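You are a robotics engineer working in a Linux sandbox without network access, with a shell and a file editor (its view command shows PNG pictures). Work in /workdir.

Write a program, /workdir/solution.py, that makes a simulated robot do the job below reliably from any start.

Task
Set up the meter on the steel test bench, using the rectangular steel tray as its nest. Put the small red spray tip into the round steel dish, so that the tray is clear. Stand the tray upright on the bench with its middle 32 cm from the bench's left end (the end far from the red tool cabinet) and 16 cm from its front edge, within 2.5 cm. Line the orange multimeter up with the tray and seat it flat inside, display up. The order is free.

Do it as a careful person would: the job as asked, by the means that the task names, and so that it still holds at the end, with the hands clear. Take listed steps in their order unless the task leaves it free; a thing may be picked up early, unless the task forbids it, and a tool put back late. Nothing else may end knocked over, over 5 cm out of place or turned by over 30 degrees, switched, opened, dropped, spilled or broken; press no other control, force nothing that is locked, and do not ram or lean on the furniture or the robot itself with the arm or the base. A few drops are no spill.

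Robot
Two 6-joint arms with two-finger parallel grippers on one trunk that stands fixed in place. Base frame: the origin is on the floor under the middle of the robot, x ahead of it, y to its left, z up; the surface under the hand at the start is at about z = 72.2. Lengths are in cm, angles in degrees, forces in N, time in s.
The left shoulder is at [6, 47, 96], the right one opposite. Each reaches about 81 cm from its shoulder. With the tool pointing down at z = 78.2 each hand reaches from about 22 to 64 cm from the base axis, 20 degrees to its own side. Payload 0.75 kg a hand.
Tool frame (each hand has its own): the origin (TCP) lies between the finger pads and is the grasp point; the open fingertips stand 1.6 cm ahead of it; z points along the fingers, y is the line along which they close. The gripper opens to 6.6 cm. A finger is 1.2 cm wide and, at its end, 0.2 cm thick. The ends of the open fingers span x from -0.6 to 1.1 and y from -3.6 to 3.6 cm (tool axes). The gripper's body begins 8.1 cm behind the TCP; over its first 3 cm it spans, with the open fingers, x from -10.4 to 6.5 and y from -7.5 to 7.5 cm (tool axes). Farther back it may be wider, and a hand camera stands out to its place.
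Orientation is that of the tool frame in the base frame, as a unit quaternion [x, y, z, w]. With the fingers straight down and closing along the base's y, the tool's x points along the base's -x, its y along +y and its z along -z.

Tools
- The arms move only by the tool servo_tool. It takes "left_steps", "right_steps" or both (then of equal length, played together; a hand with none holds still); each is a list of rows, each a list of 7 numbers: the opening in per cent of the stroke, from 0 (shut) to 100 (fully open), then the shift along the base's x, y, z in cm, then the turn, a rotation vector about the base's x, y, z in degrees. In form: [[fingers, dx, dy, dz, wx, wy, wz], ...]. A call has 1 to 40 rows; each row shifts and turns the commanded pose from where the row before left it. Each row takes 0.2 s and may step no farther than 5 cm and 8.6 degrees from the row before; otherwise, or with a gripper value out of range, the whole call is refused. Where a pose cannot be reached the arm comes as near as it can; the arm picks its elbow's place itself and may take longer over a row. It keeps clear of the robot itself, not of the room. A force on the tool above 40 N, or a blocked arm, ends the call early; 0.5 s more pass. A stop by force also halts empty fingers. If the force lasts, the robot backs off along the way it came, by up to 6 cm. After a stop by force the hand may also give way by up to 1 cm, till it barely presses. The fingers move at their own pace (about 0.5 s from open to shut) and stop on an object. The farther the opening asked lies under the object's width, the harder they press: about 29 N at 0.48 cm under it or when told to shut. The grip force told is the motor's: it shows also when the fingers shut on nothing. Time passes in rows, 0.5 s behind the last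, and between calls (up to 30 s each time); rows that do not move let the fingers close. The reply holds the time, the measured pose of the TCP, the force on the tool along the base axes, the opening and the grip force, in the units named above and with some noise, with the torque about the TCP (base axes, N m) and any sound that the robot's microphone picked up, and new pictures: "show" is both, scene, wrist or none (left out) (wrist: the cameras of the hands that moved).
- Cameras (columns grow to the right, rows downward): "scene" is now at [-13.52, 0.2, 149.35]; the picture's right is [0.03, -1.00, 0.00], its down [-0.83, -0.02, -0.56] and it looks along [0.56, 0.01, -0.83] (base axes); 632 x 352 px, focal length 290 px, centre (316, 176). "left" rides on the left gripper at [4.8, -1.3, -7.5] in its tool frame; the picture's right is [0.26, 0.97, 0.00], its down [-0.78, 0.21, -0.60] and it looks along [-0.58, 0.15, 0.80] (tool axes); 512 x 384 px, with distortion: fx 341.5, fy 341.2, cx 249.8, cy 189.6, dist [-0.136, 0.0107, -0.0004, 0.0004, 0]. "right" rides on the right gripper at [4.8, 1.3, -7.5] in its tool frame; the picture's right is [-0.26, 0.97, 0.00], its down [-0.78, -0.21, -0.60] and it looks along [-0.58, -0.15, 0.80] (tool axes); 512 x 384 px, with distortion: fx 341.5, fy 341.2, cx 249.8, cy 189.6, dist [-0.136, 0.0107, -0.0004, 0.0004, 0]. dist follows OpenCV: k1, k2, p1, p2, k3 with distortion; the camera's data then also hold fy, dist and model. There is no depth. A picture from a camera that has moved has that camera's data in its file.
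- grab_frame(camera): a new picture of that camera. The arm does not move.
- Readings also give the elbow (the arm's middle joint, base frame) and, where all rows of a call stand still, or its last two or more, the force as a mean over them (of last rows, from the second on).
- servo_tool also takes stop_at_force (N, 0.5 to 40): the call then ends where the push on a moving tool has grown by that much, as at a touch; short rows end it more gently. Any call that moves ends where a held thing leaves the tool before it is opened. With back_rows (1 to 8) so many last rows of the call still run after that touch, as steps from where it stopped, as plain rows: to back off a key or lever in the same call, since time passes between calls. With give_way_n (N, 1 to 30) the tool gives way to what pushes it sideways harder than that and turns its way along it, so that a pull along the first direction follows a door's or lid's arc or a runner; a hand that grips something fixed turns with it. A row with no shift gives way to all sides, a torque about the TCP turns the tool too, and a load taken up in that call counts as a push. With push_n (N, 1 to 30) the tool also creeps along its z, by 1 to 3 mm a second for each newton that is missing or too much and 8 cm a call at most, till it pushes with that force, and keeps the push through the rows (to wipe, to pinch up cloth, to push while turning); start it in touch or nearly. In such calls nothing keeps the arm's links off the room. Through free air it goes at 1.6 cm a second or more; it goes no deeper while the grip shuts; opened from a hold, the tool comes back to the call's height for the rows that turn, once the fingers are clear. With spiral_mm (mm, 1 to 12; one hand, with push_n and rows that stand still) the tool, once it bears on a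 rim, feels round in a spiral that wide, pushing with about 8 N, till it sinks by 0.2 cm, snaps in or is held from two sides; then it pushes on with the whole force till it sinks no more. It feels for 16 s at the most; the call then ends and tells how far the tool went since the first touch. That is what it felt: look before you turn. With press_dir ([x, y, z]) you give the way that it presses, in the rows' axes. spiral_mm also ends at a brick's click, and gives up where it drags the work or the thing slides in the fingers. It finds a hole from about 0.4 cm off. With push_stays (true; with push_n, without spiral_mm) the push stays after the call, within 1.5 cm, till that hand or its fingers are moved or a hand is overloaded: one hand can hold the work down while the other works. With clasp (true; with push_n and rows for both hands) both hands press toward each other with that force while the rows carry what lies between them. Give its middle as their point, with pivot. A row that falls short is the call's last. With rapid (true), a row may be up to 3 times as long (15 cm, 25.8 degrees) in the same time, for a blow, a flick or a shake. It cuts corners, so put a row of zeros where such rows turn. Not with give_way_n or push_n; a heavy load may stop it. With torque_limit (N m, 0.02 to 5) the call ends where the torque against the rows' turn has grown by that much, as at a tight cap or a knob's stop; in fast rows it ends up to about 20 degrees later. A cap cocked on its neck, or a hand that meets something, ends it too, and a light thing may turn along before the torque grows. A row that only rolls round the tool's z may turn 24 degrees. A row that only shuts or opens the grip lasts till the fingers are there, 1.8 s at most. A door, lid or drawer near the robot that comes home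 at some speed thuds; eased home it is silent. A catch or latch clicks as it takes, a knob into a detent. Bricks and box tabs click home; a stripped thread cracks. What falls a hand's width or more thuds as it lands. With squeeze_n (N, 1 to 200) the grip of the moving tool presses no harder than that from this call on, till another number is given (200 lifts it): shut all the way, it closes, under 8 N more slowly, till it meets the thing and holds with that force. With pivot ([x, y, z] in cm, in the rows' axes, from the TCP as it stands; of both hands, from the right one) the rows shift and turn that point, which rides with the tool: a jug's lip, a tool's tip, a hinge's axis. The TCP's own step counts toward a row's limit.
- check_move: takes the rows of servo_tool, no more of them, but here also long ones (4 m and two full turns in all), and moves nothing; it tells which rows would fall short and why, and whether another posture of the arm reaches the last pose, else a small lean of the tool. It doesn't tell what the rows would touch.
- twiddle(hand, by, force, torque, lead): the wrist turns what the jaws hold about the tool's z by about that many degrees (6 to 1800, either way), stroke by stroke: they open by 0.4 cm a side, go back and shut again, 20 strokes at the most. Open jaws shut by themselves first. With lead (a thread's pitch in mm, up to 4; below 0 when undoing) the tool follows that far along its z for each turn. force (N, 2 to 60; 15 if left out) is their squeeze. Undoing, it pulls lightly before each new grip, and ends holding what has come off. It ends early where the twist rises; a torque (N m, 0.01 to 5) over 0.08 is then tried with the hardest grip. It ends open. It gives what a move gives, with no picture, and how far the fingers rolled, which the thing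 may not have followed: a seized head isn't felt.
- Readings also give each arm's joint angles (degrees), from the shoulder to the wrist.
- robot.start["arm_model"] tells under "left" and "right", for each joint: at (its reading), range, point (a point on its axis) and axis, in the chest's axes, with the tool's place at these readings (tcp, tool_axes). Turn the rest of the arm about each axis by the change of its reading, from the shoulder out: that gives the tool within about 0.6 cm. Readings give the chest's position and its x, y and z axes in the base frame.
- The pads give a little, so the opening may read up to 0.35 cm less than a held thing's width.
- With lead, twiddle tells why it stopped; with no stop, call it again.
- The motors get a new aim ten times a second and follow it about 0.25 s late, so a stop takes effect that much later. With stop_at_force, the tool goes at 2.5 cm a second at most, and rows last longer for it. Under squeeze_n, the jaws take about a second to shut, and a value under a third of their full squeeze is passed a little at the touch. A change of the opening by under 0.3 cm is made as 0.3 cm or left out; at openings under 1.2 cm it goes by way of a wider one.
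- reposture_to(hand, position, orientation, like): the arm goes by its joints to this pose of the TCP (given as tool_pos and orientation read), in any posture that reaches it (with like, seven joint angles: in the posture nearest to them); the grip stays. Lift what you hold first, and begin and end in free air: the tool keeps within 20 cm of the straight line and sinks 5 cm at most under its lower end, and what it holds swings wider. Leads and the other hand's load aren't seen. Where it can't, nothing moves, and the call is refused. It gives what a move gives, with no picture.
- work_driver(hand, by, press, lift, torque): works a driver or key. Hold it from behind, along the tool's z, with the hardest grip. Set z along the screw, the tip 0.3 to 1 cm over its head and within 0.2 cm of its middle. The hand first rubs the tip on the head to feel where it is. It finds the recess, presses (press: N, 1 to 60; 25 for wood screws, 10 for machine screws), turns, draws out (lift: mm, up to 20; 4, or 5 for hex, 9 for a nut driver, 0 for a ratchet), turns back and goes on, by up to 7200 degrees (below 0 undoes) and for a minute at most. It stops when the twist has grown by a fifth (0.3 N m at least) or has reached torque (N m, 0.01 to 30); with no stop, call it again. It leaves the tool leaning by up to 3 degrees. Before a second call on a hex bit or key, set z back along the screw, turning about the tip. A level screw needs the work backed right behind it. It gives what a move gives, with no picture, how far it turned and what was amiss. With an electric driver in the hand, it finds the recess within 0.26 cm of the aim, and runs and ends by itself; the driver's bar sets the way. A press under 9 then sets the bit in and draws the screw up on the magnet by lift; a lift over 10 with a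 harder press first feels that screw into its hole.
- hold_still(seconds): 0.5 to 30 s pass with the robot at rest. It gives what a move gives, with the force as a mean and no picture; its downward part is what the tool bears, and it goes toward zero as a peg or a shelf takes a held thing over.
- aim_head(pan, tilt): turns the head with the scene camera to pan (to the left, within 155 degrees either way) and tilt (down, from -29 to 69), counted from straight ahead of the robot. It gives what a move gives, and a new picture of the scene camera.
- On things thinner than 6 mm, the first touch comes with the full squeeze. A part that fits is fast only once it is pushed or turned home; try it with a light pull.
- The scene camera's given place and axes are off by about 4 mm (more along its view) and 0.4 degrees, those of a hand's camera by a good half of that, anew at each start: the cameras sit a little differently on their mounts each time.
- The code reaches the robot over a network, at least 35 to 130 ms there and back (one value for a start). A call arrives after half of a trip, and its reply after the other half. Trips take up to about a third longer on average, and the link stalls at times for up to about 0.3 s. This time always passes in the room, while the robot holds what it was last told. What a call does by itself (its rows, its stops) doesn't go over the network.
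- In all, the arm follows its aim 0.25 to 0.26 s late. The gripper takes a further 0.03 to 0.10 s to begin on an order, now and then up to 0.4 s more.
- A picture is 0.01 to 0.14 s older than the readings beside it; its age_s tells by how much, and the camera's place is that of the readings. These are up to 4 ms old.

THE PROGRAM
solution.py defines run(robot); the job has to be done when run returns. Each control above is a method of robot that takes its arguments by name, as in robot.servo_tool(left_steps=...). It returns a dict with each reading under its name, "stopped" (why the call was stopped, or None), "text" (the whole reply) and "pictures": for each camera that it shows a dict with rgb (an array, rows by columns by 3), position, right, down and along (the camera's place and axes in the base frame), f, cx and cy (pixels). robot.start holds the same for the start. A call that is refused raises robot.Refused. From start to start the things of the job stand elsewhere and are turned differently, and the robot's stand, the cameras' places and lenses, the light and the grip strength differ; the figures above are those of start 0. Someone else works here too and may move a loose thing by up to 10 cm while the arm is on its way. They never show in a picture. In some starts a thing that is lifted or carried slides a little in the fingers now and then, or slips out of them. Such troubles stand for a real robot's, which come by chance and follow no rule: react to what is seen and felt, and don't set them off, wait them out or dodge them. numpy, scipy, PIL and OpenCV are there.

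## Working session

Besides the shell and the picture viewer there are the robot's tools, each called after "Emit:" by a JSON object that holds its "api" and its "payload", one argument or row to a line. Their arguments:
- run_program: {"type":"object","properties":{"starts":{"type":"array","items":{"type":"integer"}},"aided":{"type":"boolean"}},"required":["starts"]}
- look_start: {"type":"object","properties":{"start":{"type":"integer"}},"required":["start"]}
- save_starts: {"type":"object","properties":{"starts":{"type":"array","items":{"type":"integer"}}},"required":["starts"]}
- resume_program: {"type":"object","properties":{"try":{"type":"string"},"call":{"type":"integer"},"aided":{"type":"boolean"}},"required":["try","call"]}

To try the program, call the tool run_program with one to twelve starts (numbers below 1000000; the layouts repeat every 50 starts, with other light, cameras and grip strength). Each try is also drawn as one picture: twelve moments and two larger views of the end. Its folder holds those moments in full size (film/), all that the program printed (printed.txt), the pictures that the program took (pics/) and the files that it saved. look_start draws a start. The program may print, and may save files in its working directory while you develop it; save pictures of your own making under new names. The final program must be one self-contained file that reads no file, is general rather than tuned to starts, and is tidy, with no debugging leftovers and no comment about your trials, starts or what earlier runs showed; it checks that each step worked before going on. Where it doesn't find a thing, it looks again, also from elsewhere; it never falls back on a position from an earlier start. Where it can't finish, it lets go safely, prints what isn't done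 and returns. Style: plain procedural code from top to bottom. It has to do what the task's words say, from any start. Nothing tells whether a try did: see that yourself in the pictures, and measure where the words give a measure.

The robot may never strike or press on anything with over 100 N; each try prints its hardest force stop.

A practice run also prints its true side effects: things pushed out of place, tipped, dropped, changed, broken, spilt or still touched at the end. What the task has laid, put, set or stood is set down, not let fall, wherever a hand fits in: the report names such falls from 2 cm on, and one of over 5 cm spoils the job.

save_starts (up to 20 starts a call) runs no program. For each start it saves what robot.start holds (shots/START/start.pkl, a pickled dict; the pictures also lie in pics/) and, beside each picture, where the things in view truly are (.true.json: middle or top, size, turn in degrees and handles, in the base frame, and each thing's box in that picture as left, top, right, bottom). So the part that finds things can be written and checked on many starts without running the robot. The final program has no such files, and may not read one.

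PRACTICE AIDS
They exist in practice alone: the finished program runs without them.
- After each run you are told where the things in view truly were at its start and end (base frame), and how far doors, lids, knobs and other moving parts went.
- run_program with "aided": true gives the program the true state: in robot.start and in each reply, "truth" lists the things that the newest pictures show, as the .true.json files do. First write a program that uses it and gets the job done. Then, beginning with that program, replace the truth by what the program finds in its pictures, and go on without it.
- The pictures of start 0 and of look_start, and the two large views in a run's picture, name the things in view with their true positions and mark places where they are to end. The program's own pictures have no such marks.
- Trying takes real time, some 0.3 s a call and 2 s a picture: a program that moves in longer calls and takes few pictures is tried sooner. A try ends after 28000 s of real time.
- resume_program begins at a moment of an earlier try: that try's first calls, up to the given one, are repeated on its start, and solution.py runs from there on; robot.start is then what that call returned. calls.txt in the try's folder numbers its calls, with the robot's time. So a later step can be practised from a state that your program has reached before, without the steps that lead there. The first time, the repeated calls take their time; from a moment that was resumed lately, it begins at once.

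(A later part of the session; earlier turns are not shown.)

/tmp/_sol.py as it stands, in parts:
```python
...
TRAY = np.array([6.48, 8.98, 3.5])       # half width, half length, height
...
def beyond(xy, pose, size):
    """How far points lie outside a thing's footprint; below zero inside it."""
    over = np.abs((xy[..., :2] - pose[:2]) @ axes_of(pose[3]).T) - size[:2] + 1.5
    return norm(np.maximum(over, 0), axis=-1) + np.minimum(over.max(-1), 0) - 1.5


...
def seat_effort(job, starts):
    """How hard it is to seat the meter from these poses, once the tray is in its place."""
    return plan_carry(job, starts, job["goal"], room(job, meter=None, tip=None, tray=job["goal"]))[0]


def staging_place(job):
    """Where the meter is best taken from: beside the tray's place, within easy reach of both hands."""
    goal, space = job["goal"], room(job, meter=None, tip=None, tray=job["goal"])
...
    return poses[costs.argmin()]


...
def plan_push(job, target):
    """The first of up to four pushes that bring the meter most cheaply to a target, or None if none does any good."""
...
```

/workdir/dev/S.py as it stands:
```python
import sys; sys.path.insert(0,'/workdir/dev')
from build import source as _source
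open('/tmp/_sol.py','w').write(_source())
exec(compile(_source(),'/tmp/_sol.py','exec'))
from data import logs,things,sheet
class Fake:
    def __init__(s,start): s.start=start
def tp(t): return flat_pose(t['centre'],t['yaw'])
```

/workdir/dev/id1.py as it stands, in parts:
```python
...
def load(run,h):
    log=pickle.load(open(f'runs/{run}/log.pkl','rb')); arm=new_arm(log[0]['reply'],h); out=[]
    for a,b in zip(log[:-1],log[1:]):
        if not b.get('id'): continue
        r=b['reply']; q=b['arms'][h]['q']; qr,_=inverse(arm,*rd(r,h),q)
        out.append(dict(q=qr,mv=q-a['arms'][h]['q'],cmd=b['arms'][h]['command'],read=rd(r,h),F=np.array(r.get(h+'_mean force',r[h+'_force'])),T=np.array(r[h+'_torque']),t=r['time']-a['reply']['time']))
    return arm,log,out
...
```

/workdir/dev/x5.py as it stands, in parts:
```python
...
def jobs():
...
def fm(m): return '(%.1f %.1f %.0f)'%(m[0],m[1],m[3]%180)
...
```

```bash
cd /workdir; cat src/c_plan.py
```

```text
# ---------------------------------------------------------------- planning

UPPER_ARM, FOREARM, HAND = 30.6, 30.0, 20.0
LEVELS = np.array([-0.6, 3.6, 4.3, 5.7, 9.0, 11.8, 30.0])
CLASP_HEIGHT, CLASP_LEAN = 3.1, 52
GYRATION = 8.2  # how far out from its middle the meter rubs on the bench
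SIDE = {"left": 1, "right": -1}
FINGERTIP = {hand: np.array([0.2, SIDE[hand] * OPENING / 2, 1.6]) for hand in HANDS}  # the lower one in a clasp
SHUT_TIP = np.array([0.2, 0, 1.6])
SLIDE, OVER_RIM = 0.6, 4.3  # heights at which things are carried


def ramp(value, easy, limit):
    """A cost: 0 while a value is easy, 1 at its limit, and more beyond."""
    return np.maximum((value - easy) / (limit - easy), 0) ** 2


def room(job, **instead):
    """How far each place on the grid lies from whatever is at least as tall as each of the levels."""
    meter, tray, dish, tip = ({**job, **instead}[name] for name in ("meter", "tray", "dish", "tip"))
    heights = job["clutter"].copy()
    if tip is not None:
        heights[norm(GRID - tip, axis=-1) < 1.2] = LEVELS[1]
    if tray is not None:
        heights[np.abs(beyond(GRID, tray, TRAY) + 0.1) < 0.3] = LEVELS[1]
    if dish is not None:
        heights[np.abs(norm(GRID - dish[:2], axis=-1) - DISH[0] + 0.3) < 0.5] = LEVELS[2]
    if meter is not None:
        heights[beyond(GRID, meter, METER) < 0] = LEVELS[3]
    heights[GRID[..., 0] < PLATFORM[0]] = LEVELS[5]
    return np.dstack([cv2.distanceTransform(np.uint8(heights < level - 0.01), cv2.DIST_L2, 5) / 2 for level in LEVELS])


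def clearance(space, points):
    cells = np.clip(np.round((points[..., :2] - GRID[0, 0]) * 2).astype(int), 0, np.array(GRID.shape[:2]) - 1)
    above = np.float32(np.maximum(points[..., 2:] - BENCH_Z - LEVELS, 0))
    return np.sqrt((space[cells[..., 0], cells[..., 1]] ** 2 + above ** 2).min(-1))


def hand_cost(job, hand, p, tool, space, width=OPENING, reach=(51, 58)):
    """How near poses bring an arm to its reach, to its joints' limits, to a straight wrist, or to other things."""
    x, y, z = np.moveaxis(tool, -1, 0)
    out = p - HAND * z - job[hand]["points"][1]
    far, level, ahead = norm(out, axis=-1), norm(out[..., :2], axis=-1), unit(out * [1, 1, 0])
    dip = np.arccos(np.clip((far ** 2 + FOREARM ** 2 - UPPER_ARM ** 2) / (2 * far * FOREARM), -1, 1))
    dip = (dip - np.arctan2(out[..., 2], level))[..., None]
    forearm = ahead * np.cos(dip) - UP * np.sin(dip)
    hinge = unit(np.cross(forearm, z))
    twist, bend, roll = (np.degrees(np.arccos(np.clip((a * b).sum(-1), -1, 1)))
                         for a, b in ((hinge, np.cross(UP, ahead)), (forearm, z), (hinge, y)))
    balls = hand_balls(width)
    gaps = clearance(space, p[..., None, :] + balls[:, :3] @ np.swapaxes(tool, -1, -2)) - balls[:, 3]
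    return (ramp(far, *reach) + ramp(level, 25, 14) + ramp(bend, 32, 13) + ramp(bend, 100, 122) + ramp(twist, 110, 160)
            + ramp(roll, 120, 165) + ramp(gaps, 0.5 + 0.6 * balls[:, 3], 0.15 * balls[:, 3]).max(-1))


def meter_room(poses, space):
    """How far the meter lies from other things at these poses."""
    return clearance(space + 9 * (LEVELS < 0), place(outline(METER[0], -METER[1], METER[1], 0, 2.0, 1.5)[0], poses)).min(-1)


def plan_view(job, hand, target):
    """The cost of a pose from which a hand's camera has a point in the middle of its picture, and that pose."""
    toward = bearing(target - job[hand]["points"][1])
    options = np.array([(turn, lean) for turn in (0, -20, 20, -40, 40) for lean in (0, 10, 20, 30)])
    tools = np.array([aim(toward + turn, lean) for turn, lean in options])
    places = target - tools @ [-10.5, 2.5 * SIDE[hand], 17.5]
    costs = hand_cost(job, hand, places, tools, room(job)) + np.abs(options) @ [0.002, 0.005]
    return costs.min(), (places[costs.argmin()], tools[costs.argmin()])


def raised(pose, height):
    return pose * [1, 1, 0, 1, 0, 0] + np.r_[0, 0, BENCH_Z + height, 0, 0, 0]


def aligned(pose, other):
    """The other pose, with that of its two headings which lies nearer to this one's."""
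    return raised(other + np.round((pose - other) / 180) * [0, 0, 0, 180, 0, 0], 0)


def clasp_pose(pose, hand, toward, gap=0.0, lift=0.0):
    """The pose of a hand that heads this way with its lower fingertip at the middle of the meter's long side."""
    outward = heading(pose[..., 3]) * SIDE[hand] * np.sign(heading(pose[..., 3])[..., 1:2])
    point = outward * (METER[0] + gap + 0.56 * np.abs(np.cross(outward, heading(toward))[..., 2:])) + UP * CLASP_HEIGHT
    point = point + np.cross(np.radians(pose[..., [4, 5, 3]]) * [1, 1, 0], point)
    tool = aim(toward, CLASP_LEAN, -90 * SIDE[hand])
    return pose[..., :3] + point + UP * lift - tool @ FINGERTIP[hand], tool


def plan_carry(job, starts, end, space):
    """For poses of the meter: the effort of lifting it between both hands and carrying it to an end pose, and the
    heading that each hand best keeps on the way. A stretched arm cannot squeeze within its force limit."""
    ends = aligned(starts, end)
    path = np.vstack([np.linspace(raised(starts, OVER_RIM), raised(ends, OVER_RIM), 3), [raised(ends, 1.4)]])
    effort, towards = 0, {}
    for hand in HANDS:
        options = wrap(end[3] - 90, 180) - 90 * SIDE[hand] + np.arange(-15, 16, 5)
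        costs = [hand_cost(job, hand, *clasp_pose(starts, hand, toward, 0.5, 0.6), space, reach=(42, 48))
                 + hand_cost(job, hand, *clasp_pose(path, hand, toward), space, reach=(44, 56)).max(0)
                 + ramp(np.abs(wrap(toward - starts[:, 3], 180)), 6, 30) + ramp(abs(wrap(toward - end[3], 180)), 0, 30)
                 for toward in options]
        effort, towards[hand] = effort + np.min(costs, axis=0) / 2, options[np.argmin(costs, axis=0)]
    return effort, towards


def seat_effort(job, starts):
    """How hard it is to seat the meter from these poses, once the tray is in its place."""
    return plan_carry(job, starts, job["goal"], room(job, meter=None, tip=None, tray=job["goal"]))[0]


def staging_place(job):
    """Where the meter is best taken from: beside the tray's place, within easy reach of both hands."""
    goal, space = job["goal"], room(job, meter=None, tip=None, tray=job["goal"])
    poses = np.array([goal - [back, aside, 0, 0, 0, 0] for back in range(-2, 11) for aside in np.arange(15, 21, 0.5)])
    costs = seat_effort(job, poses) + ramp(meter_room(poses, space), 3.5, 0.8) + 0.01 * norm(poses - goal, axis=1)
    return poses[costs.argmin()]


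def push_path(meter, pushes):
    """How the meter slides and turns ahead of a fingertip, and where that fingertip goes, from just short of it.
    Each push is the heading of a side, how far from its middle and how long."""
    side, along, length = pushes.T
    travel = np.linspace(0, length, 5)
    turn = travel * along / GYRATION ** 2
    path = np.tile(raised(meter, 0), turn.shape + (1,))
    path[..., :3] -= (travel * np.sinc(turn / 2 / np.pi))[..., None] * heading(meter[3] + side + np.degrees(turn) / 2)
    path[..., 3] += np.degrees(turn)
    outward, half = heading(path[..., 3] + side), np.where(side % 180, METER[1], METER[0])
    finger = path[..., :3] + outward * (half + 1.1)[:, None] + np.cross(UP, outward) * along[:, None] + 1.4 * UP
    return path, np.vstack([finger[:1] + 1.5 * outward[:1], finger])


def push_options(job, meter, space):
    """The pushes that can be made on a meter at this pose: for each its cost, where it ends, the hand and its axes."""
    pushes = np.array([(side, along * (2.7 if side % 180 else 5.8), length) for side in range(0, 360, 90)
                       for along in np.linspace(-1, 1, 7) for length in (1.5, 3, 4.5, 6, 8, 10)])
    path, finger = push_path(meter, pushes)
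    stances = [(hand, turn, lean) for hand in HANDS for turn in (0, -40, 40, -80, 80) for lean in (0, 20)]
    tools = np.array([[aim(meter[3] + side + 180 + turn, lean) for side in range(0, 360, 90)] for _, turn, lean in stances])
    tools = tools[:, pushes[:, 0].astype(int) // 90]
    costs = np.array([hand_cost(job, hand, (finger - tool @ SHUT_TIP)[[0, 5]], tool, space, 0).max(0) + abs(turn) / 400
                      for (hand, turn, _), tool in zip(stances, tools)])
    for hand, point in job["failed"]:
        costs[[stance[0] == hand for stance in stances]] += 0.5 * (norm(finger[0] - point, axis=1) < 2.5)
    gaps = meter_room(path, space)
    crowding = ramp(gaps[1:] + np.maximum(1.2 - gaps[0], 0), 2.2, 0.8).max(0)
    risks = np.maximum(costs.min(0), crowding) + ~on_bench(job["bench"], path[-1], 6)
    return [{"cost": 0.4 + 0.5 * risks[k], "end": path[-1, k], "push": pushes[k], "from": finger[0, k],
             "hand": stances[best][0], "tool": tools[best, k]} for k, best in enumerate(costs.argmin(0)) if risks[k] < 1]


def plan_push(job, target):
    """The first of up to four pushes that bring the meter most cheaply to a target, or None if none does any good."""
    def outlook(plan):
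        spent, _, pose = plan
        far = norm(pose[:2] - target[:2]) / 8 + abs(wrap(pose[3] - target[3], 180)) / 45
        return spent + far + 0.8 * np.tanh(2 * far)

    space, plans = room(job, meter=None), [(0, None, job["meter"])]
    best = plans[0]
    for _ in range(4):
        longer = [(spent + option["cost"], first or option, option["end"])
                  for spent, first, pose in plans for option in push_options(job, pose, space)]
        cells = {}
        for plan in sorted(longer, key=outlook):
            cells.setdefault(tuple(np.round((aligned(target, plan[2]) - target) / [5, 5, 1, 25, 1, 1])), plan)
        plans = [plan for plan in cells.values() if plan[0] + 0.4 < outlook(best)][:7]
        best = min([best, *cells.values()], key=outlook)
    return best[1]


def wall_pose(pose, wall, along, turn, lean, back=0.0):
    """A hand's pose with its fingers astride one of the tray's walls, or drawn back from there."""
    point = heading(wall) * TRAY + heading(wall + 90) * along + UP * 1.3
    tool = aim(pose[3] + wall + turn, lean)
    return place(point[None], pose)[0] - tool @ [0.2, 0, 1.6 + back], tool


def plan_tray(job, end):
    """The hand and the grip on a wall by which the tray is best taken to this pose, or None."""
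    grips = [(wall, along, turn, lean) for wall in range(0, 360, 90) for along in (0, -3, 3) for turn in (-90, 90)
             for lean in (0, 15, 30)]
    poses = [[wall_pose(pose, *grip) for grip in grips] for pose in np.linspace(job["tray"], end, 3)]
    places, tools = (np.array([[pose[k] for pose in row] for row in poses]) for k in (0, 1))
    awkward = np.array([0.002 * (wall % 180) + 0.04 * abs(along) + 0.005 * lean for wall, along, _, lean in grips])
    start, way = room(job, tray=None), room(job, tray=None, tip=None)
    costs = np.array([np.maximum(hand_cost(job, hand, places[0], tools[0], start, 4),
                                 hand_cost(job, hand, places, tools, way, 4).max(0)) + awkward for hand in HANDS])
    hand, k = np.unravel_index(costs.argmin(), costs.shape)
    print("   plan_tray", HANDS[hand], grips[k], costs.min())  # DEV
    return (HANDS[hand], grips[k]) if costs.min() < 2 else None


def pinch_pose(spot, toward, lean, back=0.0):
    """A hand's pose with its fingertips at the disc of a tip that lies on this spot, or drawn back from there."""
    tool = aim(toward, lean)
    return spot + 0.65 * UP - tool @ (SHUT_TIP + [0.8 * np.sin(np.radians(lean)), 0, back]), tool


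def plan_pinch(job, hand, spots, width, best_lean, space):
    """The cost, the spot, the heading and the lean of the best pinch at one of these spots."""
    toward = bearing(spots[0] - job[hand]["points"][1])
    options = [(spot, toward + turn, lean) for spot in spots for turn in range(-105, 106, 15) for lean in range(0, 46, 9)]
    costs = hand_cost(job, hand, *map(np.array, zip(*[pinch_pose(*option) for option in options])), space, width)
    costs += [0.05 * norm(spot - spots[0]) + 0.002 * abs(turned - toward) + 0.003 * lean + ramp(abs(lean - best_lean), 0, 45)
              for spot, turned, lean in options]
    return costs.min(), options[costs.argmin()]


def plan_drop(job, hand, best_lean):
    spots = at_height(job["dish"][:2], DISH_FLOOR + 0.4) + np.vstack([np.zeros(3), 2 * heading(np.arange(0, 360, 45))])
    return plan_pinch(job, hand, spots, 4.0, best_lean, room(job, tip=None))


def plan_tip(job, spot):
    """The hand, the opening and the pinch by which the tip is best picked up for the dish, or None."""
    plans, space = [], room(job, tip=None)
    for hand in HANDS:
        reach, drop = plan_drop(job, hand, 15)
        for width in (5.4, 4.0):
            cost, pinch = plan_pinch(job, hand, [spot], width, drop[2], space)
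            plans.append((reach + cost + 0.2 * (5.4 - width), hand, width, pinch))
    best = min(plans, key=lambda plan: plan[0])
    print("   plan_tip", best, plan_drop(job, best[1], best[3][2]))  # DEV
    return best[1:] if best[0] < 5 else None
```

```bash
cd /workdir; cat src/a_see.py
```

```text
"""Sets up the multimeter in the steel tray.

The tray is carried to its place by one wall and the red tip is put into the dish. The meter is wider than a
gripper opens, so both hands clasp it between their lower fingertips, turn it if need be, and seat it.
Before each step the head camera surveys the bench; the hand cameras then refine what it found.
Poses of things are [x, y, z of the underside, heading of the short axis, tilt about x, tilt about y].
"""
import cv2
import numpy as np
from numpy.linalg import norm
from scipy.spatial.transform import Rotation as Rot
import copy, pickle, time  # DEV
LOG = []  # DEV
np.set_printoptions(precision=2, suppress=True, linewidth=220)  # DEV

BENCH_Z = 72.2
BENCH_DEPTH = 57.5                       # the robot's platform hides the front edge, so it is reckoned from the back
FROM_LEFT, FROM_FRONT = 32.0, 16.0
METER = np.array([4.9, 8.0, 5.6])        # half width, half length, height
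PLATE = np.array([3.8, 6.83, 4.65])      # the meter's dark face: half width, half length, height
DISPLAY = np.array([3.05, 2.5, 5.97])    # half width, from, to
TRAY = np.array([6.48, 8.98, 3.5])       # half width, half length, height
DISH = np.array([7.4, 7.4, 4.2])
TRAY_FLOOR, DISH_FLOOR = 0.4, 1.4
PLATFORM = np.array([18.7, 78.0, 84.0])  # the robot's own platform: front, underside, top
MOTOR = np.array([14.0, 78.0])           # the fixed motor begins this far from the bench's front edge and left end
GRID = np.stack(np.meshgrid(np.arange(0, 95, 0.5), np.arange(-80, 70, 0.5), indexing="ij"), -1)
UP = np.array([0.0, 0.0, 1.0])
FLAT = np.array([1, 1, 1e-3, 1, 1e-3, 1e-3])


# ---------------------------------------------------------------- geometry

def unit(v):
    return v / (norm(v, axis=-1, keepdims=True) + 1e-12)


def heading(degrees):
    angle = np.radians(degrees)
    return np.stack([np.cos(angle), np.sin(angle), 0 * angle], -1)


def bearing(v):
    return np.degrees(np.arctan2(v[..., 1], v[..., 0]))


def wrap(degrees, period=360):
    return (degrees + period / 2) % period - period / 2


def spin(vector):
    return cv2.Rodrigues(np.array(vector, float))[0]


def spin_of(matrix):
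    return Rot.from_matrix(matrix).as_rotvec()


def axes_of(degrees):
    return np.array([heading(degrees)[:2], heading(degrees + 90)[:2]])


def at_height(xy, height):
    return np.concatenate([xy, np.full(xy.shape[:-1] + (1,), BENCH_Z + height)], -1)


def flat_pose(xy, turn=0.0):
    return np.array([xy[0], xy[1], BENCH_Z, turn, 0, 0], float)


def place(points, pose, pivot=None):
    """Model points at one pose or many; the tilt turns about pivot."""
    many = pose.reshape(-1, 6)
    zero = np.zeros(len(many))
    turn = Rot.from_rotvec(np.c_[zero, zero, many[:, 3]], degrees=True).as_matrix()
    tilt = Rot.from_rotvec(np.c_[many[:, 4:6], zero], degrees=True).as_matrix()
    about = many[:, None, :3] if pivot is None else pivot
    out = (points @ turn.transpose(0, 2, 1) + many[:, None, :3] - about) @ tilt.transpose(0, 2, 1) + about
    return out.reshape(pose.shape[:-1] + points.shape)


def outline(half_x, y0, y1, z, spacing, radius=0.01):
    """Points along a rectangle with rounded corners, and their outward normals."""
    corners = np.array([[-half_x, y0, z], [half_x, y0, z], [half_x, y1, z], [-half_x, y1, z]])
    points = np.vstack([np.linspace(a, b, max(2, int(norm(b - a) / spacing)) + 2)[1:-1]
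                        for a, b in zip(corners, np.roll(corners, -1, 0))])
    core = np.clip(points, corners[0] + [radius, radius, 0], corners[2] - [radius, radius, 0])
    normals = unit(points - core)
    return core + radius * normals, normals


def beyond(xy, pose, size):
    """How far points lie outside a thing's footprint; below zero inside it."""
    over = np.abs((xy[..., :2] - pose[:2]) @ axes_of(pose[3]).T) - size[:2] + 1.5
    return norm(np.maximum(over, 0), axis=-1) + np.minimum(over.max(-1), 0) - 1.5


def disc(radius):
    return cv2.getStructuringElement(cv2.MORPH_ELLIPSE, (int(4 * radius) + 1,) * 2)


# ---------------------------------------------------------------- pictures

def project(pic, points):
    q = (points - pic["position"]) @ np.array([pic["right"], pic["down"], pic["along"]]).T
    depth = np.maximum(q[..., 2], 0.5)
    x, y = q[..., 0] / depth, q[..., 1] / depth
    if "dist" in pic:
        k1, k2, p1, p2 = pic["dist"][:4]
        r = np.minimum(x * x + y * y, 2.0)
        s = 1 + k1 * r + k2 * r * r
        x, y = x * s + 2 * p1 * x * y + p2 * (r + 2 * x * x), y * s + p1 * (r + 2 * y * y) + 2 * p2 * x * y
    return np.stack([pic["cx"] + pic["f"] * x, pic["cy"] + pic.get("fy", pic["f"]) * y], -1)


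def sample(image, pixels):
    """Bilinear values of an image at any array of pixels."""
    flat = pixels.reshape(-1, 2).astype(np.float32)
    n = len(flat)
    flat = np.vstack([flat, np.zeros((-n % 512, 2), np.float32)]).reshape(-1, 512, 2)
    out = cv2.remap(image, flat, None, cv2.INTER_LINEAR, borderMode=cv2.BORDER_CONSTANT, borderValue=0)
    return out.reshape((-1,) + image.shape[2:])[:n].reshape(pixels.shape[:-1] + image.shape[2:])


def read(pic, layers, points):
    """The values of each layer where a picture shows these points."""
    return np.moveaxis(sample(np.dstack(layers).astype(np.float32), project(pic, points)), -1, 0)


def blur(image, sigma):
    return cv2.GaussianBlur(image.astype(np.float32), (0, 0), sigma)


def lightness(pic, sigma):
    return blur(np.log(pic["rgb"].mean(2) + 8.0), sigma)


def orangeness(pic):
    r, g, b = blur(pic["rgb"], 0.6).transpose(2, 0, 1)
    hue = (g - b) / np.maximum(r - b, 1)
    vivid = np.clip(((r - b) / (r + g + b + 25) - 0.17) / 0.12, 0, 1)
    return vivid * np.clip((hue - 0.2) / 0.15, 0, 1) * np.clip((0.95 - hue) / 0.15, 0, 1)


def redness(pic):
    r, g, b = blur(pic["rgb"], 0.6).transpose(2, 0, 1)
    hue = (g - b) / np.maximum(r - b, 1)
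    return np.clip(((r - g) / (r + g + 20) - 0.14) / 0.12, 0, 1) * np.clip((0.4 - hue) / 0.15, 0, 1)


def against_bench(pic):
    """How much lighter and how much bluer than the bench each pixel of a scene picture is."""
    logs = blur(np.log(pic["rgb"] + 8.0), 0.7)
    middle = read(pic, [logs, pic["free"]], at_height(GRID[66:120, 110:210], 0))
    logs -= np.median(middle[:3, middle[3] > 0.99], axis=1)
    return logs.mean(2), logs[..., 2] - logs[..., 0]


def without(pic, pose, size, margin=0.3):
    """A picture in which a thing no longer counts as free view."""
    ring = outline(size[0] + margin, -size[1] - margin, size[1] + margin, 0, 1.0, 1.5)[0]
    points = place(np.vstack([ring, ring + UP * min(size[2], PLATE[2])]), pose)
    points = points[(points - pic["position"]) @ pic["along"] > 1]
    free = pic["free"].copy()
    if len(points) > 2:
        cv2.fillConvexPoly(free, cv2.convexHull(project(pic, points).astype(np.int32)), 0)
    return dict(pic, free=free)


# ---------------------------------------------------------------- fitting models

def search(score, guess, spread, rounds=9, count=900):
    """Cross-entropy search for the pose with the best score."""
    rng = np.random.default_rng(0)
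    poses = guess + rng.normal(size=(3 * count, 6)) * spread
    for k in range(rounds):
        value = score(poses) - 0.006 * (((poses - guess) / spread) ** 2).sum(1)
        best = poses[np.argsort(-value)[:40]]
        step = (best[rng.integers(0, 40, count)] - best[rng.integers(0, 40, count)]) * 0.5
        step += rng.normal(size=(count, 6)) * spread * 0.1 * 0.7 ** k
        poses = np.vstack([best, best[rng.integers(0, 20, count)] + step])
    return best[0], score(best[:1])[0]


def scan(score, places, turns):
    """The best pose near the best of many places, and its score."""
    poses = np.vstack([np.c_[at_height(places, 0), np.tile([turn, 0, 0], (len(places), 1))] for turn in turns])
    values = np.concatenate([score(part) for part in np.array_split(poses, len(poses) // 4000 + 1)])
    found = []
    for _ in range(6):
        best = poses[values.argmax()]
        values[norm(poses[:, :2] - best[:2], axis=1) < 3] = -9
        found.append(search(score, best, FLAT * [1.5, 1.5, 1, 8, 1, 1], 6, 200))
    return max(found, key=lambda pair: pair[1])


def fit_edges(pic, points, normals, respond, pose, guess, spread, pivot, reaches):
    """Draws a model's edges onto the picture's. Gives the pose, its covariance, the share of the edges
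    in view, and the share of these that were found."""
    tangents = np.cross(UP, normals)
    for reach in reaches:
        at = project(pic, place(points, pose, pivot))
        across = unit(project(pic, place(points + 0.02 * tangents, pose, pivot)) - at)[:, ::-1] * [1, -1]
        across *= np.sign(((project(pic, place(points + 0.02 * normals, pose, pivot)) - at) * across).sum(1))[:, None]
        offsets = np.arange(-reach - 1, reach + 1.01, 0.25)
        pixels = at[:, None] + offsets[:, None] * across[:, None]
        strength = respond(pixels)
        free = sample(pic["free"], pixels).min(1) > 0.99
        peak = (strength * np.exp(-0.5 * (offsets / (1.2 * reach)) ** 2)).argmax(1)
        top = strength[np.arange(len(peak)), peak]
        near = np.clip(strength - 0.6 * top[:, None], 0, None) * (np.abs(offsets - offsets[peak, None]) < 1.6)
        target = at + ((near * offsets).sum(1) / (near.sum(1) + 1e-9))[:, None] * across
        found = free & (top > 1)
        for _ in range(4):
            trial = project(pic, place(points, pose + np.vstack([np.zeros(6), 0.01 * np.eye(6)]), pivot))
            miss = ((trial - target) * across).sum(-1)
            slope = (miss[1:] - miss[0]).T / 0.01
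            weight = found * np.minimum(top / 3, 1) / (1 + (miss[0] / max(0.3 * reach, 0.5)) ** 2) ** 2
            firmness = slope.T @ (slope * weight[:, None])
            pull = slope.T @ (weight * miss[0]) + (pose - guess) / spread ** 2
            pose = pose - np.linalg.solve(firmness + np.diag(1 / spread ** 2), pull)
    return {"pose": pose, "doubt": np.linalg.inv(firmness / 4 + np.diag(0.1 / spread ** 2)), "view": free.mean(),
            "found": (found & (np.abs(miss[0]) < 1.2)).sum() / max(free.sum(), 1)}


def best_fit(fits, guess, spread):
    return max(fits, key=lambda fit: fit["found"] - 0.02 * norm((fit["pose"] - guess) / spread) ** 2)


def fit_meter(pic, guess, spread, pivot=None):
    """Fits the meter near a guess: first by its colours, then by the edges of its face and display."""
    scale = pic["f"] / norm(guess[:3] - pic["position"])
    eye = (pic["position"] - guess[:3]) @ spin(UP * np.radians(guess[3]))
    plate, plate_out = outline(PLATE[0], -PLATE[1], PLATE[1], PLATE[2], 0.5)
    plate[(plate_out * (eye - plate)).sum(1) > 0, 2] -= 0.2
    window, window_out = outline(*DISPLAY, PLATE[2] + 0.17, 0.4)
    edges, brighter = np.vstack([plate, window]), np.vstack([plate_out, -window_out])
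    ring, out = outline(METER[0] - 0.3, 0.3 - METER[1], METER[1] - 0.3, 3.4, 1.6)
    ring = ring[(out * unit(eye - ring)).sum(1) > -0.35]
    face = np.array([[x, y, PLATE[2]] for x in (-3.1, -1, 1, 3.1) for y in (-6.1, -3.5, -1, 1.7)])
    glass = np.array([[x, y, PLATE[2]] for x in (-2.4, -0.8, 0.8, 2.4) for y in (3.1, 4.2, 5.3)])
    around, out = outline(METER[0] + 1, -METER[1] - 1, METER[1] + 1, 2.2, 2.5)
    around[:, 2] -= 2 * np.clip(out @ unit(eye), 0, 1)
    groups = [ring, face, glass, around, (edges + 0.4 * brighter)[::3], (edges - 0.4 * brighter)[::3]]
    probes, parts = np.vstack(groups), np.cumsum([len(group) for group in groups[:-1]])
    logs = blur(np.log(pic["rgb"] + 10.0), max(0.5, 0.17 * scale))
    layers = np.dstack([blur(orangeness(pic), max(0.5, 0.25 * scale)), logs[..., 1], np.ones_like(pic["free"]), logs[..., 0]])
    layers *= pic["free"][..., None]

    def score(poses):
        *patches, bright, dark = np.split(sample(layers, project(pic, place(probes, poses, pivot))), parts, 1)
        r, f, g, a = (patch.sum(1).T for patch in patches)
        contrast = np.clip(g[1] / (g[2] + 0.01) - f[1] / (f[2] + 0.01), -1, 1.3) * np.minimum(g[2] / 6, 1) * np.minimum(f[2] / 6, 1)
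        seen = bright[..., 2] * dark[..., 2] > 0.99
        steps = (np.clip(2 * (bright - dark)[..., 3], -1, 1) * seen).mean(1) / (0.7 * seen.mean(1) + 0.3)
        return r[0] / (0.7 * r[2] + 0.3 * len(ring)) + 0.5 * contrast + 2 * steps - f[0] / len(face) - g[0] / len(glass) - a[0] / len(around)

    red, green = blur(pic["rgb"][..., 0], 0.6), blur(pic["rgb"][..., 1], 0.6)

    def respond(pixels):
        return np.gradient(np.vstack([sample(red, pixels[:len(plate)]), sample(green, pixels[len(plate):])]), axis=1)

    reaches = np.maximum(max(2.0, 0.6 * scale) * np.array([1, 0.5, 0.25, 0]), 1.5)
    starts = search(score, guess, spread)[0], search(score, guess, spread / 4, 6, 300)[0], guess
    return best_fit([fit_edges(pic, edges, brighter, respond, pose, guess, spread, pivot, reaches) for pose in starts], guess, spread)


def fit_vessel(pic, size, guess, spread, pivot=None):
    """Fits the tray or the dish near a guess in a hand's picture, by its thin bright rim and the foot of its far wall."""
    scale = pic["f"] / norm(guess[:3] - pic["position"])
    light = lightness(pic, 1.0)
    rim, out = outline(size[0], -size[1], size[1], size[2] - 0.03, 0.4, 1.5 if size is TRAY else size[0] - 0.01)
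    far = (unit(place(rim, guess) - pic["position"]) * place(out, guess * [0, 0, 0, 1, 0, 0])).sum(1) > 0.25
    foot = (rim - 0.55 * out - (size[2] - 0.7) * UP)[far][::2]
    probes, weights = np.vstack([rim[::2], foot]), np.r_[np.ones(len(rim[::2])), np.full(len(foot), 0.8)]
    edges = np.clip(np.hypot(*np.gradient(light)) / 0.03, 0, 1) + np.clip((light - lightness(pic, 3.0)) / 0.06, 0, 1)
    free = cv2.erode(pic["free"], np.ones((7, 7)))
    layers = np.dstack([blur(edges, 0.12 * scale) * free, free])

    def score(poses):
        value, seen = np.average(sample(layers, project(pic, place(probes, poses, pivot))), 1, weights).T
        return value / (0.7 * seen + 0.3)

    def respond(pixels):
        profile = cv2.blur(sample(light, pixels), (1, 3))
        padded = np.pad(profile, ((0, 0), (10, 10)), "edge")
        before, after = padded[:, :-20], padded[:, 20:]
        return np.maximum(profile - (before + after) / 2, 0) / 0.03 + np.abs(after - before) / 0.2

    return best_fit([fit_edges(pic, rim, out, respond, pose, guess, spread, pivot, [max(4, 0.3 * scale), 3.5, 3])
                     for pose in (search(score, guess, spread)[0], guess)], guess, spread)


# ---------------------------------------------------------------- finding things

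def find_bench(pic):
    """The bench's turn and how far out its back edge and its left end lie, or None. Beyond them it is paler."""
    light, blue = against_bench(pic)

    def steps(turn, along, across, axis):
        grid = np.stack(np.meshgrid(along, across, indexing="ij"), -1) @ axes_of(turn)
        pale, free = np.moveaxis(read(pic, [light + 2 * blue, pic["free"]], at_height(grid, 0)), axis + 1, 1)
        inside = np.clip((0.6 - np.abs(pale[:-7])) / 0.3, 0, 1) * free[:-7] * free[7:]
        return (np.clip(pale[7:] - pale[5:-2], -0.5, 0.5) * inside).mean(1)

    along, across, turns = np.arange(50, 105, 0.25), np.arange(-10, 70, 0.25), np.arange(-10, 10.1, 0.25)
    backs = np.array([steps(turn, along, across[:160], 0) for turn in turns])
    k, edge = np.unravel_index(backs.argmax(), backs.shape)
    lefts = steps(turns[k], along[edge + 6] - np.arange(2, 26, 0.5), across, 1)
    if min(backs.max(), lefts.max()) < 0.06:
        return None
    return {"turn": turns[k], "back": along[edge + 6], "left": across[lefts.argmax() + 6]}


def from_corner(bench, xy):
    """How far points lie from the bench's front edge and from its left end."""
    along, across = np.moveaxis(xy[..., :2] @ axes_of(bench["turn"]).T, -1, 0)
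    return along - bench["back"] + BENCH_DEPTH, bench["left"] - across


def on_bench(bench, xy, margin):
    front, left = from_corner(bench, xy)
    return (front > margin) & (front < BENCH_DEPTH - margin) & (left > margin)


def find_meter(pic, bench):
    """The meter's pose anywhere on the bench, or None."""
    orange, free = read(pic, [orangeness(pic), pic["free"]], at_height(GRID, 3))
    ring = cv2.circle(np.zeros((41, 41), np.float32), (20, 20), 13, 1, 10)
    middle = GRID.reshape(-1, 2)[(cv2.filter2D(orange * free, -1, ring) * on_bench(bench, GRID, 0)).argmax()]
    for spread in (FLAT * [3, 3, 1, 45, 1, 1], np.array([3, 3, 1.5, 45, 10, 10])):
        fits = [fit_meter(pic, flat_pose(middle, turn), spread) for turn in range(0, 360, 60)]
        fit = max(fits, key=lambda fit: fit["found"] * fit["view"] ** 0.5)
        print("   meter", fit["pose"], fit["view"], fit["found"])  # DEV
        if fit["view"] > 0.4 and fit["found"] > 0.8:
            return fit["pose"]
    return None


def find_tray(pic, bench):
    """The tray's likeliest pose in a scene picture and whether that is sure: dark walls round a plain, pale floor."""
    free = cv2.erode(pic["free"], np.ones((3, 3)))
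    dark = np.clip((lightness(pic, 2.5) - lightness(pic, 0.7)) / 0.12, -1, 1)
    pale = np.clip(against_bench(pic)[0] / 0.15, -1, 1)
    layers = np.dstack([dark * free, 0.25 + 0.75 * free, (0.2 * pale - 0.7 * np.abs(dark)) * free])
    rim, out = outline(TRAY[0] - 0.1, 0.1 - TRAY[1], TRAY[1] - 0.1, 2.7, 2.0)
    floor = np.array([[x, y, 2.0] for x in (-3.5, 0, 3.5) for y in (-6, -3, 3, 6)])
    probes = np.vstack([rim, rim - 1.2 * UP, floor])

    def score(poses):
        walls, inside = np.split(sample(layers, project(pic, place(probes, poses))), [2 * len(rim)], 1)
        toward = unit(pic["position"] - poses[:, :3])
        facing = np.abs((place(out, poses * [0, 0, 0, 1, 0, 0]) * toward[:, None]).sum(-1))
        weight = np.tile(np.minimum(facing + 0.1, 0.35), 2)
        return (walls[..., 0] * weight).sum(1) / (walls[..., 1] * weight).sum(1) + inside[..., 2].mean(1)

    places = np.stack(np.meshgrid(np.arange(22, 72, 0.8), np.arange(-25, 50, 0.8)), -1)
    pose, value = scan(score, places[on_bench(bench, places, 4)], np.arange(0, 180, 7.5))
    print("   tray", pose, value)  # DEV
    return pose, value > 0.55


def find_dish(pic, bench):
    """The dish's pose in a scene picture, or None: a bright round rim and a pale floor, with plain bench round it."""
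    layers = np.dstack([against_bench(pic)[0], pic["free"]])
    ring = heading(np.arange(0, 360, 12))
    probes = np.vstack([ring * (DISH[0] + d) + UP * DISH[2] for d in (-0.3, 0.8, 2.6)] + [ring * 3.5 + [1, 0, DISH_FLOOR]])

    def score(poses):
        light, free = sample(layers, project(pic, place(probes, poses))).reshape(-1, 4, len(ring), 2).T
        rim, outside, around, floor = np.moveaxis(light, 1, 0)
        value = np.clip((rim - outside) / 0.1, -1, 1) + np.clip(floor / 0.4, -0.5, 0.5) - np.clip(-around / 0.3 - 1, 0, 1)
        return (value * free.min(1)).sum(0) / np.maximum(free.min(1).sum(0), 22) / 1.5

    places = GRID[44:, 80:]
    pose, value = scan(score, places[on_bench(bench, places, 5)], [0])
    print("   dish", pose[:2], value)  # DEV
    return pose if value > 0.62 else None


def find_tip(pic, bench):
    """Where the red disc of the tip lies, or None: a small round red patch with nothing red or black round it."""
    light = lightness(pic, 0.7)
    black = light < np.median(light[pic["free"] > 0]) - 0.9
    red, black = read(pic, [redness(pic) * pic["free"], black * pic["free"]], at_height(GRID, TRAY_FLOOR + 0.3))
    ring = np.float32(disc(3.5) - np.pad(disc(2), 3))
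    value = cv2.filter2D(red, -1, np.float32(disc(1.5))) / 4 - cv2.filter2D(red + 0.4 * black, -1, ring) / 4
    value *= on_bench(bench, GRID, 0)
    middle = GRID.reshape(-1, 2)[value.argmax()]
    print("   tip", middle, value.max())  # DEV
    if value.max() < 1.0:
        return None
    fine = middle + np.stack(np.meshgrid(*[np.arange(-2.5, 2.51, 0.1)] * 2), -1)
    red = read(pic, [redness(pic), pic["free"]], at_height(fine, TRAY_FLOOR + 0.55))[0]
    hull = cv2.moments(cv2.convexHull(fine[red > 0.5 * red.max()].astype(np.float32)))
    return np.array([hull["m10"], hull["m01"]]) / hull["m00"] if hull["m00"] > 0.5 else None


def clutter_heights(pic, bench):
    """Heights over the grid of the motor and of the dark and the coloured things, with a margin round them."""
    light, blue, free = read(pic, [*against_bench(pic), pic["free"]], at_height(GRID, 1))
    dark = np.uint8((blue > 0.16) & (light < 0.5) & (free > 0.9))
    heights = cv2.morphologyEx(dark | ((blue < -0.16) & (free > 0.9)), cv2.MORPH_OPEN, disc(0.5)) * np.float32(3.6)
    heights[cv2.morphologyEx(dark, cv2.MORPH_OPEN, disc(3.5)) > 0] = 9
    front, left = from_corner(bench, GRID)
    return np.maximum(cv2.dilate(heights, disc(1)), 30 * ((front > MOTOR[0]) & (left > MOTOR[1])))
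```

```bash
cd /workdir; cat dev/x5.py; cat dev/sub.py; cat dev/build.py; cat dev/rep.sh; cat dev/z2.py; cat dev/z3.py; cat dev/ex11.py; cat dev/devhead.py
```

```text
from x1 import *
import io,contextlib,glob,os
def jobs():
    out={}
    for d in glob.glob('runs/018_*'):
        job=pickle.load(open(d+'/job.pkl','rb')); out[int(d.split('start')[1])%50]=job
    for i,log in logs():
        if i in out: continue
        job=new_job(Fake(log[0]['reply'])); take(job,log[2]['reply']); job.pop('robot'); out[i]=job
    for d in sorted(glob.glob('runs/02[03]_*')+glob.glob('runs/03*')+glob.glob('runs/02[5-9]_*')):
        i=int(d.split('start')[1])%50
        if i in out or not os.path.exists(d+'/log.pkl'): continue
        log=pickle.load(open(d+'/log.pkl','rb')); job=new_job(Fake(log[0]['reply'])); take(job,log[2]['reply']); job.pop('robot'); out[i]=job
    for i,job in out.items():
        job['failed']=[]
        if 'scene' in job['reply'].get('pictures',{}):
            with contextlib.redirect_stdout(io.StringIO()): read_scene(job)
        else: print('no scene',i)
    return dict(sorted(out.items()))
def fm(m): return '(%.1f %.1f %.0f)'%(m[0],m[1],m[3]%180)
if __name__=='__main__':
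    J=jobs(); pickle.dump(J,open('/tmp/jobs.pkl','wb')); print(list(J))
    for i,job in J.items():
        s=staging_place(job); d=np.array([[0,0,0],[2,0,0],[-2,0,0],[0,1.5,0],[0,-2,0],[0,0,10],[0,0,-10],[0,0,20]]); P=s+np.c_[d[:,:2],0*d[:,0],d[:,2],0*d[:,:2]]
        e,t=plan_carry(job,P,job['goal'],room(job,meter=None,tip=None,tray=job['goal']))
        print(i,job['goal'][:2].round(),fm(s),e,t['left'][0].round(),t['right'][0].round())
def sub(f,a,b):
    s=open(f).read(); assert s.count(a)==1,(f,a,s.count(a)); open(f,'w').write(s.replace(a,b))
def func(f,name,new):
    import re
    s=open(f).read(); m=re.search(r'^def %s\(.*?(?=\n\n\n|\Z)'%name,s,re.S|re.M); assert m,name
    open(f,'w').write(s[:m.start()]+new.strip('\n')+s[m.end():] if new.strip() else s[:m.start()]+s[m.end():].lstrip('\n'))
A,B,C,D=['/workdir/src/%s.py'%n for n in ('a_see','b_arm','c_plan','d_job')]
import sys,re,glob
def source(dev=True,extra=None):
    s=''.join(open(f).read() for f in sorted(glob.glob('/workdir/src/[a-d]_*.py')))
    if extra: s+=open(extra).read()
    if not dev: s=''.join(l for l in s.splitlines(True) if '# DEV' not in l)
    return s
if __name__=='__main__':
    a=sys.argv[1:]
    s=source('final' not in a,next((x for x in a if x.endswith('.py')),None))
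    compile(s,'solution.py','exec'); open('/workdir/solution.py','w').write(s); print(len(s.splitlines()),'lines')
#!/bin/bash
# compact report of the steps of runs
for d in "$@"; do echo "=== $d"; grep -E "^==|^   push|plan_t|carry_meter|Stop|Not done" runs/$d/dev.txt | sed -E 's/np.float64//g; s/, 72.2//g; s/, -?0.0, -?0.0//g; s/goal \[[^]]*\]//; s/^   plan_tip.*/   tip/; s/^   plan_tray/   tray/; s/(carry_meter [^{]*).*/\1/; s/(push [a-z]* \[[^]]*\]).*/\1/; s/ dish \[[^]]*\]//; s/ tip\([^)]*\)//' | awk '/^== t/{printf "\n%s", substr($0,6); next}{printf " %s",$0}' | tr -s ' ' | cut -c1-260; echo; done
from x1 import *
import glob
for d in sorted(glob.glob('runs/%s'%sys.argv[1])):
    log=pickle.load(open(d+'/log.pkl','rb')); out=[]; n=0
    for k,e in enumerate(log[2:],2):
        J=e['job']; r=e['reply']; on=norm(J['left']['push'])+norm(J['right']['push'])>0
        n=n+1 if on else 0
        if r.get('stopped'): out.append('STOP(%s %s)'%(r['stopped'][15:17],r['stopped'].split('(')[1][:1])+' |'); n=0
        elif on: out.append('%d/%d'%(norm(r['left_force']),norm(r['right_force']))+('(q3 %d %d)'%(np.degrees(J['left']['q'][2]),np.degrees(J['right']['q'][2])) if n==1 or n%6==0 else ''))
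    print(d[5:],*out)
from x1 import *
for d in sys.argv[1:]:
    log=pickle.load(open('runs/%s/log.pkl'%d,'rb')); print(d); first=None
    for k,e in enumerate(log[2:],2):
        J=e['job']; r=e['reply']; on=norm(J['left']['push'])+norm(J['right']['push'])>0
        if on and first is None: first=k
        if first and k<first+16 and (on or r.get('stopped')):
            print(k,*['%s F%s q%s s%s b%s tip%s'%(h[0],np.round(r[h+'_force']).astype(int),np.degrees(J[h]['q']).round(1),J[h]['slack'].round().astype(int),J[h]['bias'][[1,2,4]].round(1),(J[h]['p']+J[h]['R']@FINGERTIP[h]).round(1)) for h in HANDS[:1]],np.round(r['right_force']).astype(int),r.get('stopped') or '')
            if r.get('stopped'): break
def restored(robot, run, k):
    job = copy.deepcopy(pickle.load(open("/workdir/runs/%s/log.pkl" % run, "rb"))[k]["job"])
    job["robot"] = robot; job["clutter"] = np.zeros(GRID.shape[:2], np.float32)
    take(job, robot.start)
    return job
def report(job):
    r = job["reply"]
    print(*["%s F%s %d q%s lead%s s%s tip%s" % (h[0], np.round(r[h + "_force"]).astype(int), norm(r[h + "_force"]), np.degrees(job[h]["q"]).round(1), (np.degrees(inverse(job[h], *job[h]["command"], job[h]["q"]) - job[h]["q"]) - SAG * forward(job[h], job[h]["q"])[2][2]).round(1), job[h]["slack"].round().astype(int), (job[h]["p"] + job[h]["R"] @ FINGERTIP[h]).round(1)) for h in HANDS[:1]], np.round(r["right_force"]).astype(int), "w %.2f" % between_fingertips(job)[1], dev_truth(job)[-32:])
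def work(robot):
    job = restored(robot, "023_start12", 70)
    report(job)
    base = {h: (job[h]["p"].copy(), job[h]["R"].copy()) for h in HANDS}
    for k in range(1, 14):
        ok = move(job, {h: [(base[h][0] + 0.3 * k * UP, base[h][1])] for h in HANDS}, step=0.7, learn=0, rest=0)
        report(job)
        if not ok: break
    print("end")
import copy, pickle  # DEV
LOG = []  # DEV
np.set_printoptions(precision=2, suppress=True, linewidth=220)  # DEV
```

```bash
cd /workdir; cat dev/x1.py; ls /tmp/jobs.pkl; cat > dev/p1.py <<'EOF'
from x5 import *
import time,copy
J=pickle.load(open('/tmp/jobs.pkl','rb'))
rng=np.random.default_rng(int(sys.argv[1]) if len(sys.argv)>1 else 0)
sel=[int(a) for a in sys.argv[2:]] or list(J)
for i in sel:
    job=copy.deepcopy(J[i]); job['failed']=[]
    if beyond(job['tip'],job['tray'],TRAY)>0: job['tip']=job['dish'][:2]
    t0=time.time(); target=staging_place(job); base=seat_effort(job,target[None])[0]
    out=['%d goal%s tray%s tgt%s %.2f | %s'%(i,job['goal'][:2].round(),fm(job['tray']),fm(target),base,fm(job['meter']))]
    for k in range(9):
        e=seat_effort(job,job['meter'][None])[0]; out.append('e%.2f'%e)
        if e-base<0.2: break
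        t1=time.time(); p=plan_push(job,target); dt=time.time()-t1
        if p is None: out.append('None'); break
        end=p['end'].copy(); d=end-job['meter']
        if p['push'][0]%180: end[3]-=d[3]*rng.uniform(0,0.4)
        end[:2]+=rng.normal(size=2)*0.6; end[3]+=rng.normal()*3
        job['meter']=end
        out.append('%s%s c%.2f %.1fs>%s'%(p['hand'][0],p['push'].round(1).tolist(),p['cost'],dt,fm(end)))
    print(*out,flush=True)
EOF
cd dev && python3 p1.py 0
```

```text
from S import *
import sys
def restore(e):
    job=copy.deepcopy(e['job']); job['reply']=e['reply']; job['clutter']=np.zeros(GRID.shape[:2],np.float32); return job
def draw(im,pic,pts,col):
    for p in project(pic,pts): cv2.circle(im,(int(p[0]*16),int(p[1]*16)),20,col,-1,cv2.LINE_AA,4)
def meter_pts(): return np.vstack([outline(PLATE[0], -PLATE[1], PLATE[1], PLATE[2], 0.5)[0],outline(*DISPLAY, PLATE[2] + 0.17, 0.4)[0]])
def tray_pts(): return outline(TRAY[0],-TRAY[1],TRAY[1],TRAY[2],0.4,1.5)[0]
if __name__=='__main__':
    log=pickle.load(open('runs/017_start13/log.pkl','rb'))
    ims=[]
    for i in (33,49,64,71):
        job=restore(log[i])
        for hand in HANDS:
            pic=hand_picture(job,hand); im=(pic['rgb']*(0.6+0.4*pic['free'][...,None])).astype(np.uint8).copy()
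            g=job['meter'].copy(); g[2]=BENCH_Z+4.3
            if i==71: g[:2]=job['tray'][:2]
            fit=fit_meter(pic,g,np.array([1,1,1,4,6,6.]))
            print(i,hand,g,fit['pose'],fit['view'],fit['found'])
            draw(im,pic,place(meter_pts(),g),(0,255,255)); draw(im,pic,place(meter_pts(),fit['pose']),(255,0,0))
            draw(im,pic,place(tray_pts(),job['tray']),(0,255,0))
            ims.append(im)
    sheet(ims,'viz/m.png',4,0.95)
/tmp/jobs.pkl
0 goal[32.  9.] tray(38.1 21.3 90) tgt(30.5 -9.2 90) 0.20 | (26.9 -6.7 4) e11.93 l[90.0, -2.7, 6.0] c0.48 0.5s>(26.5 -12.3 174) e11.65 r[270.0, -2.7, 10.0] c0.66 0.5s>(29.7 -2.0 162) e7.92 l[90.0, -2.7, 4.5] c0.41 0.5s>(27.1 -6.5 154) e7.43 r[270.0, 0.0, 6.0] c0.52 0.5s>(29.6 -1.9 152) e5.45 l[180.0, -5.8, 10.0] c0.76 0.6s>(35.1 -9.8 103) e0.44 r[90.0, -2.7, 4.5] c0.53 0.2s>(30.6 -9.6 93) e0.22
1 goal[48.  6.] tray(47.1 21.0 91) tgt(38.2 -9.0 90) 0.88 | (38.7 -12.6 77) e1.90 r[180.0, 5.8, 3.0] c0.40 0.2s>(39.2 -9.1 92) e1.06
2 goal[33. 10.] tray(39.8 21.8 90) tgt(29.8 -8.5 90) 0.18 | (28.3 -9.0 38) e5.07 r[180.0, 5.8, 10.0] c0.41 0.4s>(32.2 -0.9 86) e0.14
3 goal[37. 10.] tray(44.6 22.1 90) tgt(29.8 -8.2 90) 0.21 | (38.3 -18.2 153) e11.59 r[0.0, -3.9, 6.0] c0.40 0.4s>(33.6 -15.3 133) e4.63 r[0.0, -5.8, 8.0] c0.42 0.2s>(30.4 -7.7 94) e0.24
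4 goal[38.  6.] tray(42.7 16.9 91) tgt(29.6 -10.1 89) 0.36 | (32.4 -19.3 149) e6.71 r[90.0, 0.0, 8.0] c0.48 0.6s>(36.1 -12.5 152) e5.01 r[180.0, -5.8, 10.0] c0.45 0.4s>(31.1 -5.5 107) e1.33 l[0.0, -3.9, 4.5] c0.45 0.4s>(32.7 -9.5 93) e0.57 r[270.0, -1.8, 3.0] c0.46 0.2s>(30.5 -8.3 95) e0.50
5 goal[37.  4.] tray(33.9 16.1 90) tgt(29.9 -12.4 91) 0.61 | (30.9 -22.7 0) e14.70 r[90.0, -2.7, 10.0] c0.57 0.6s>(33.1 -13.7 165) e7.55 r[0.0, -5.8, 3.0] c0.40 0.6s>(36.2 -15.7 151) e5.47 r[180.0, -5.8, 10.0] c0.48 0.4s>(30.7 -7.4 98) e0.16
6 goal[33.  5.] tray(41.1 16.7 92) tgt(30.2 -11.0 90) 0.48 | (32.4 -20.8 144) e6.88 r[0.0, -5.8, 10.0] c0.77 0.6s>(27.3 -12.6 91) e0.41
7 goal[37. 16.] tray(44.3 27.8 90) tgt(36.4 -2.4 90) 0.44 | (30.1 -2.8 16) e8.70 l[90.0, 2.7, 4.5] c0.50 0.6s>(31.5 -6.8 25) e6.17 r[180.0, 5.8, 10.0] c0.49 0.4s>(38.7 1.4 76) e0.89 l[0.0, 3.9, 4.5] c0.40 0.2s>(36.9 -3.0 93) e0.44
8 goal[37.  5.] tray(34.6 16.8 91) tgt(30.0 -11.0 90) 0.48 | (29.2 -12.9 91) e0.54
9 goal[41.  6.] tray(40.7 21.3 90) tgt(31.0 -9.0 90) 0.28 | (33.3 -17.1 128) e3.02 r[180.0, -5.8, 1.5] c0.40 0.4s>(34.8 -18.7 126) e4.40 r[0.0, -3.9, 10.0] c0.40 0.2s>(30.6 -9.9 96) e0.27
10 goal[33. 10.] tray(40.9 21.8 91) tgt(29.8 -8.8 90) 0.19 | (41.0 -8.0 89) e0.83 r[90.0, 0.0, 10.0] c0.82 0.4s>(32.2 -7.8 88) e0.28
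11 goal[36.  5.] tray(40.0 16.7 90) tgt(30.2 -10.8 90) 0.46 | (29.3 -17.2 153) e7.66 r[90.0, -1.8, 8.0] c0.59 0.6s>(33.0 -11.2 145) e3.61 r[180.0, -5.8, 10.0] c0.53 0.6s>(28.4 -2.1 93) e0.79 l[0.0, 0.0, 8.0] c0.48 0.2s>(29.9 -10.2 98) e0.53
12 goal[38.  5.] tray(37.1 12.2 90) tgt(29.5 -11.4 90) 0.48 | (31.9 -27.1 22) e15.65 r[0.0, 5.8, 10.0] c0.58 0.6s>(38.3 -20.4 72) e6.37 r[90.0, 0.0, 10.0] c0.53 0.4s>(28.8 -17.8 68) e2.01 r[0.0, 3.9, 6.0] c0.41 0.2s>(29.2 -11.6 91) e0.47
13 goal[37. 11.] tray(40.6 22.2 92) tgt(30.0 -7.9 90) 0.22 | (31.4 -11.9 79) e0.66 r[180.0, 3.9, 3.0] c0.40 0.2s>(31.6 -9.6 91) e0.31
17 goal[33.  6.] tray(32.8 21.5 91) tgt(29.8 -10.4 90) 0.42 | (28.8 -13.3 4) e12.95 None
19 goal[37.  5.] tray(36.8 20.6 90) tgt(30.7 -11.1 90) 0.51 | (32.6 -17.3 16) e11.12 r[0.0, 5.8, 10.0] c0.42 0.6s>(39.2 -11.5 67) e2.28 r[90.0, 2.7, 10.0] c0.51 0.2s>(29.7 -9.9 85) e0.57
20 goal[38.  5.] tray(37.9 20.1 90) tgt(30.2 -11.0 91) 0.50 | (31.6 -9.7 91) e0.61
22 goal[35. 14.] tray(41.7 26.5 90) tgt(33.2 -4.6 90) 0.28 | (30.8 -9.8 47) e2.74 r[0.0, 5.8, 8.0] c0.40 0.2s>(33.8 -2.5 89) e0.43
26 goal[36.  5.] tray(36.8 13.4 91) tgt(30.5 -10.2 90) 0.42 | (33.1 -17.6 4) e13.41 r[270.0, 2.7, 8.0] c0.40 0.6s>(32.2 -9.4 24) e6.56 r[180.0, 5.8, 6.0] c0.40 0.6s>(37.5 -5.2 56) e1.81 l[0.0, 3.9, 6.0] c0.50 0.4s>(35.2 -11.5 76) e1.11 r[270.0, 2.7, 4.5] c0.47 0.2s>(29.9 -10.6 83) e0.45
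```

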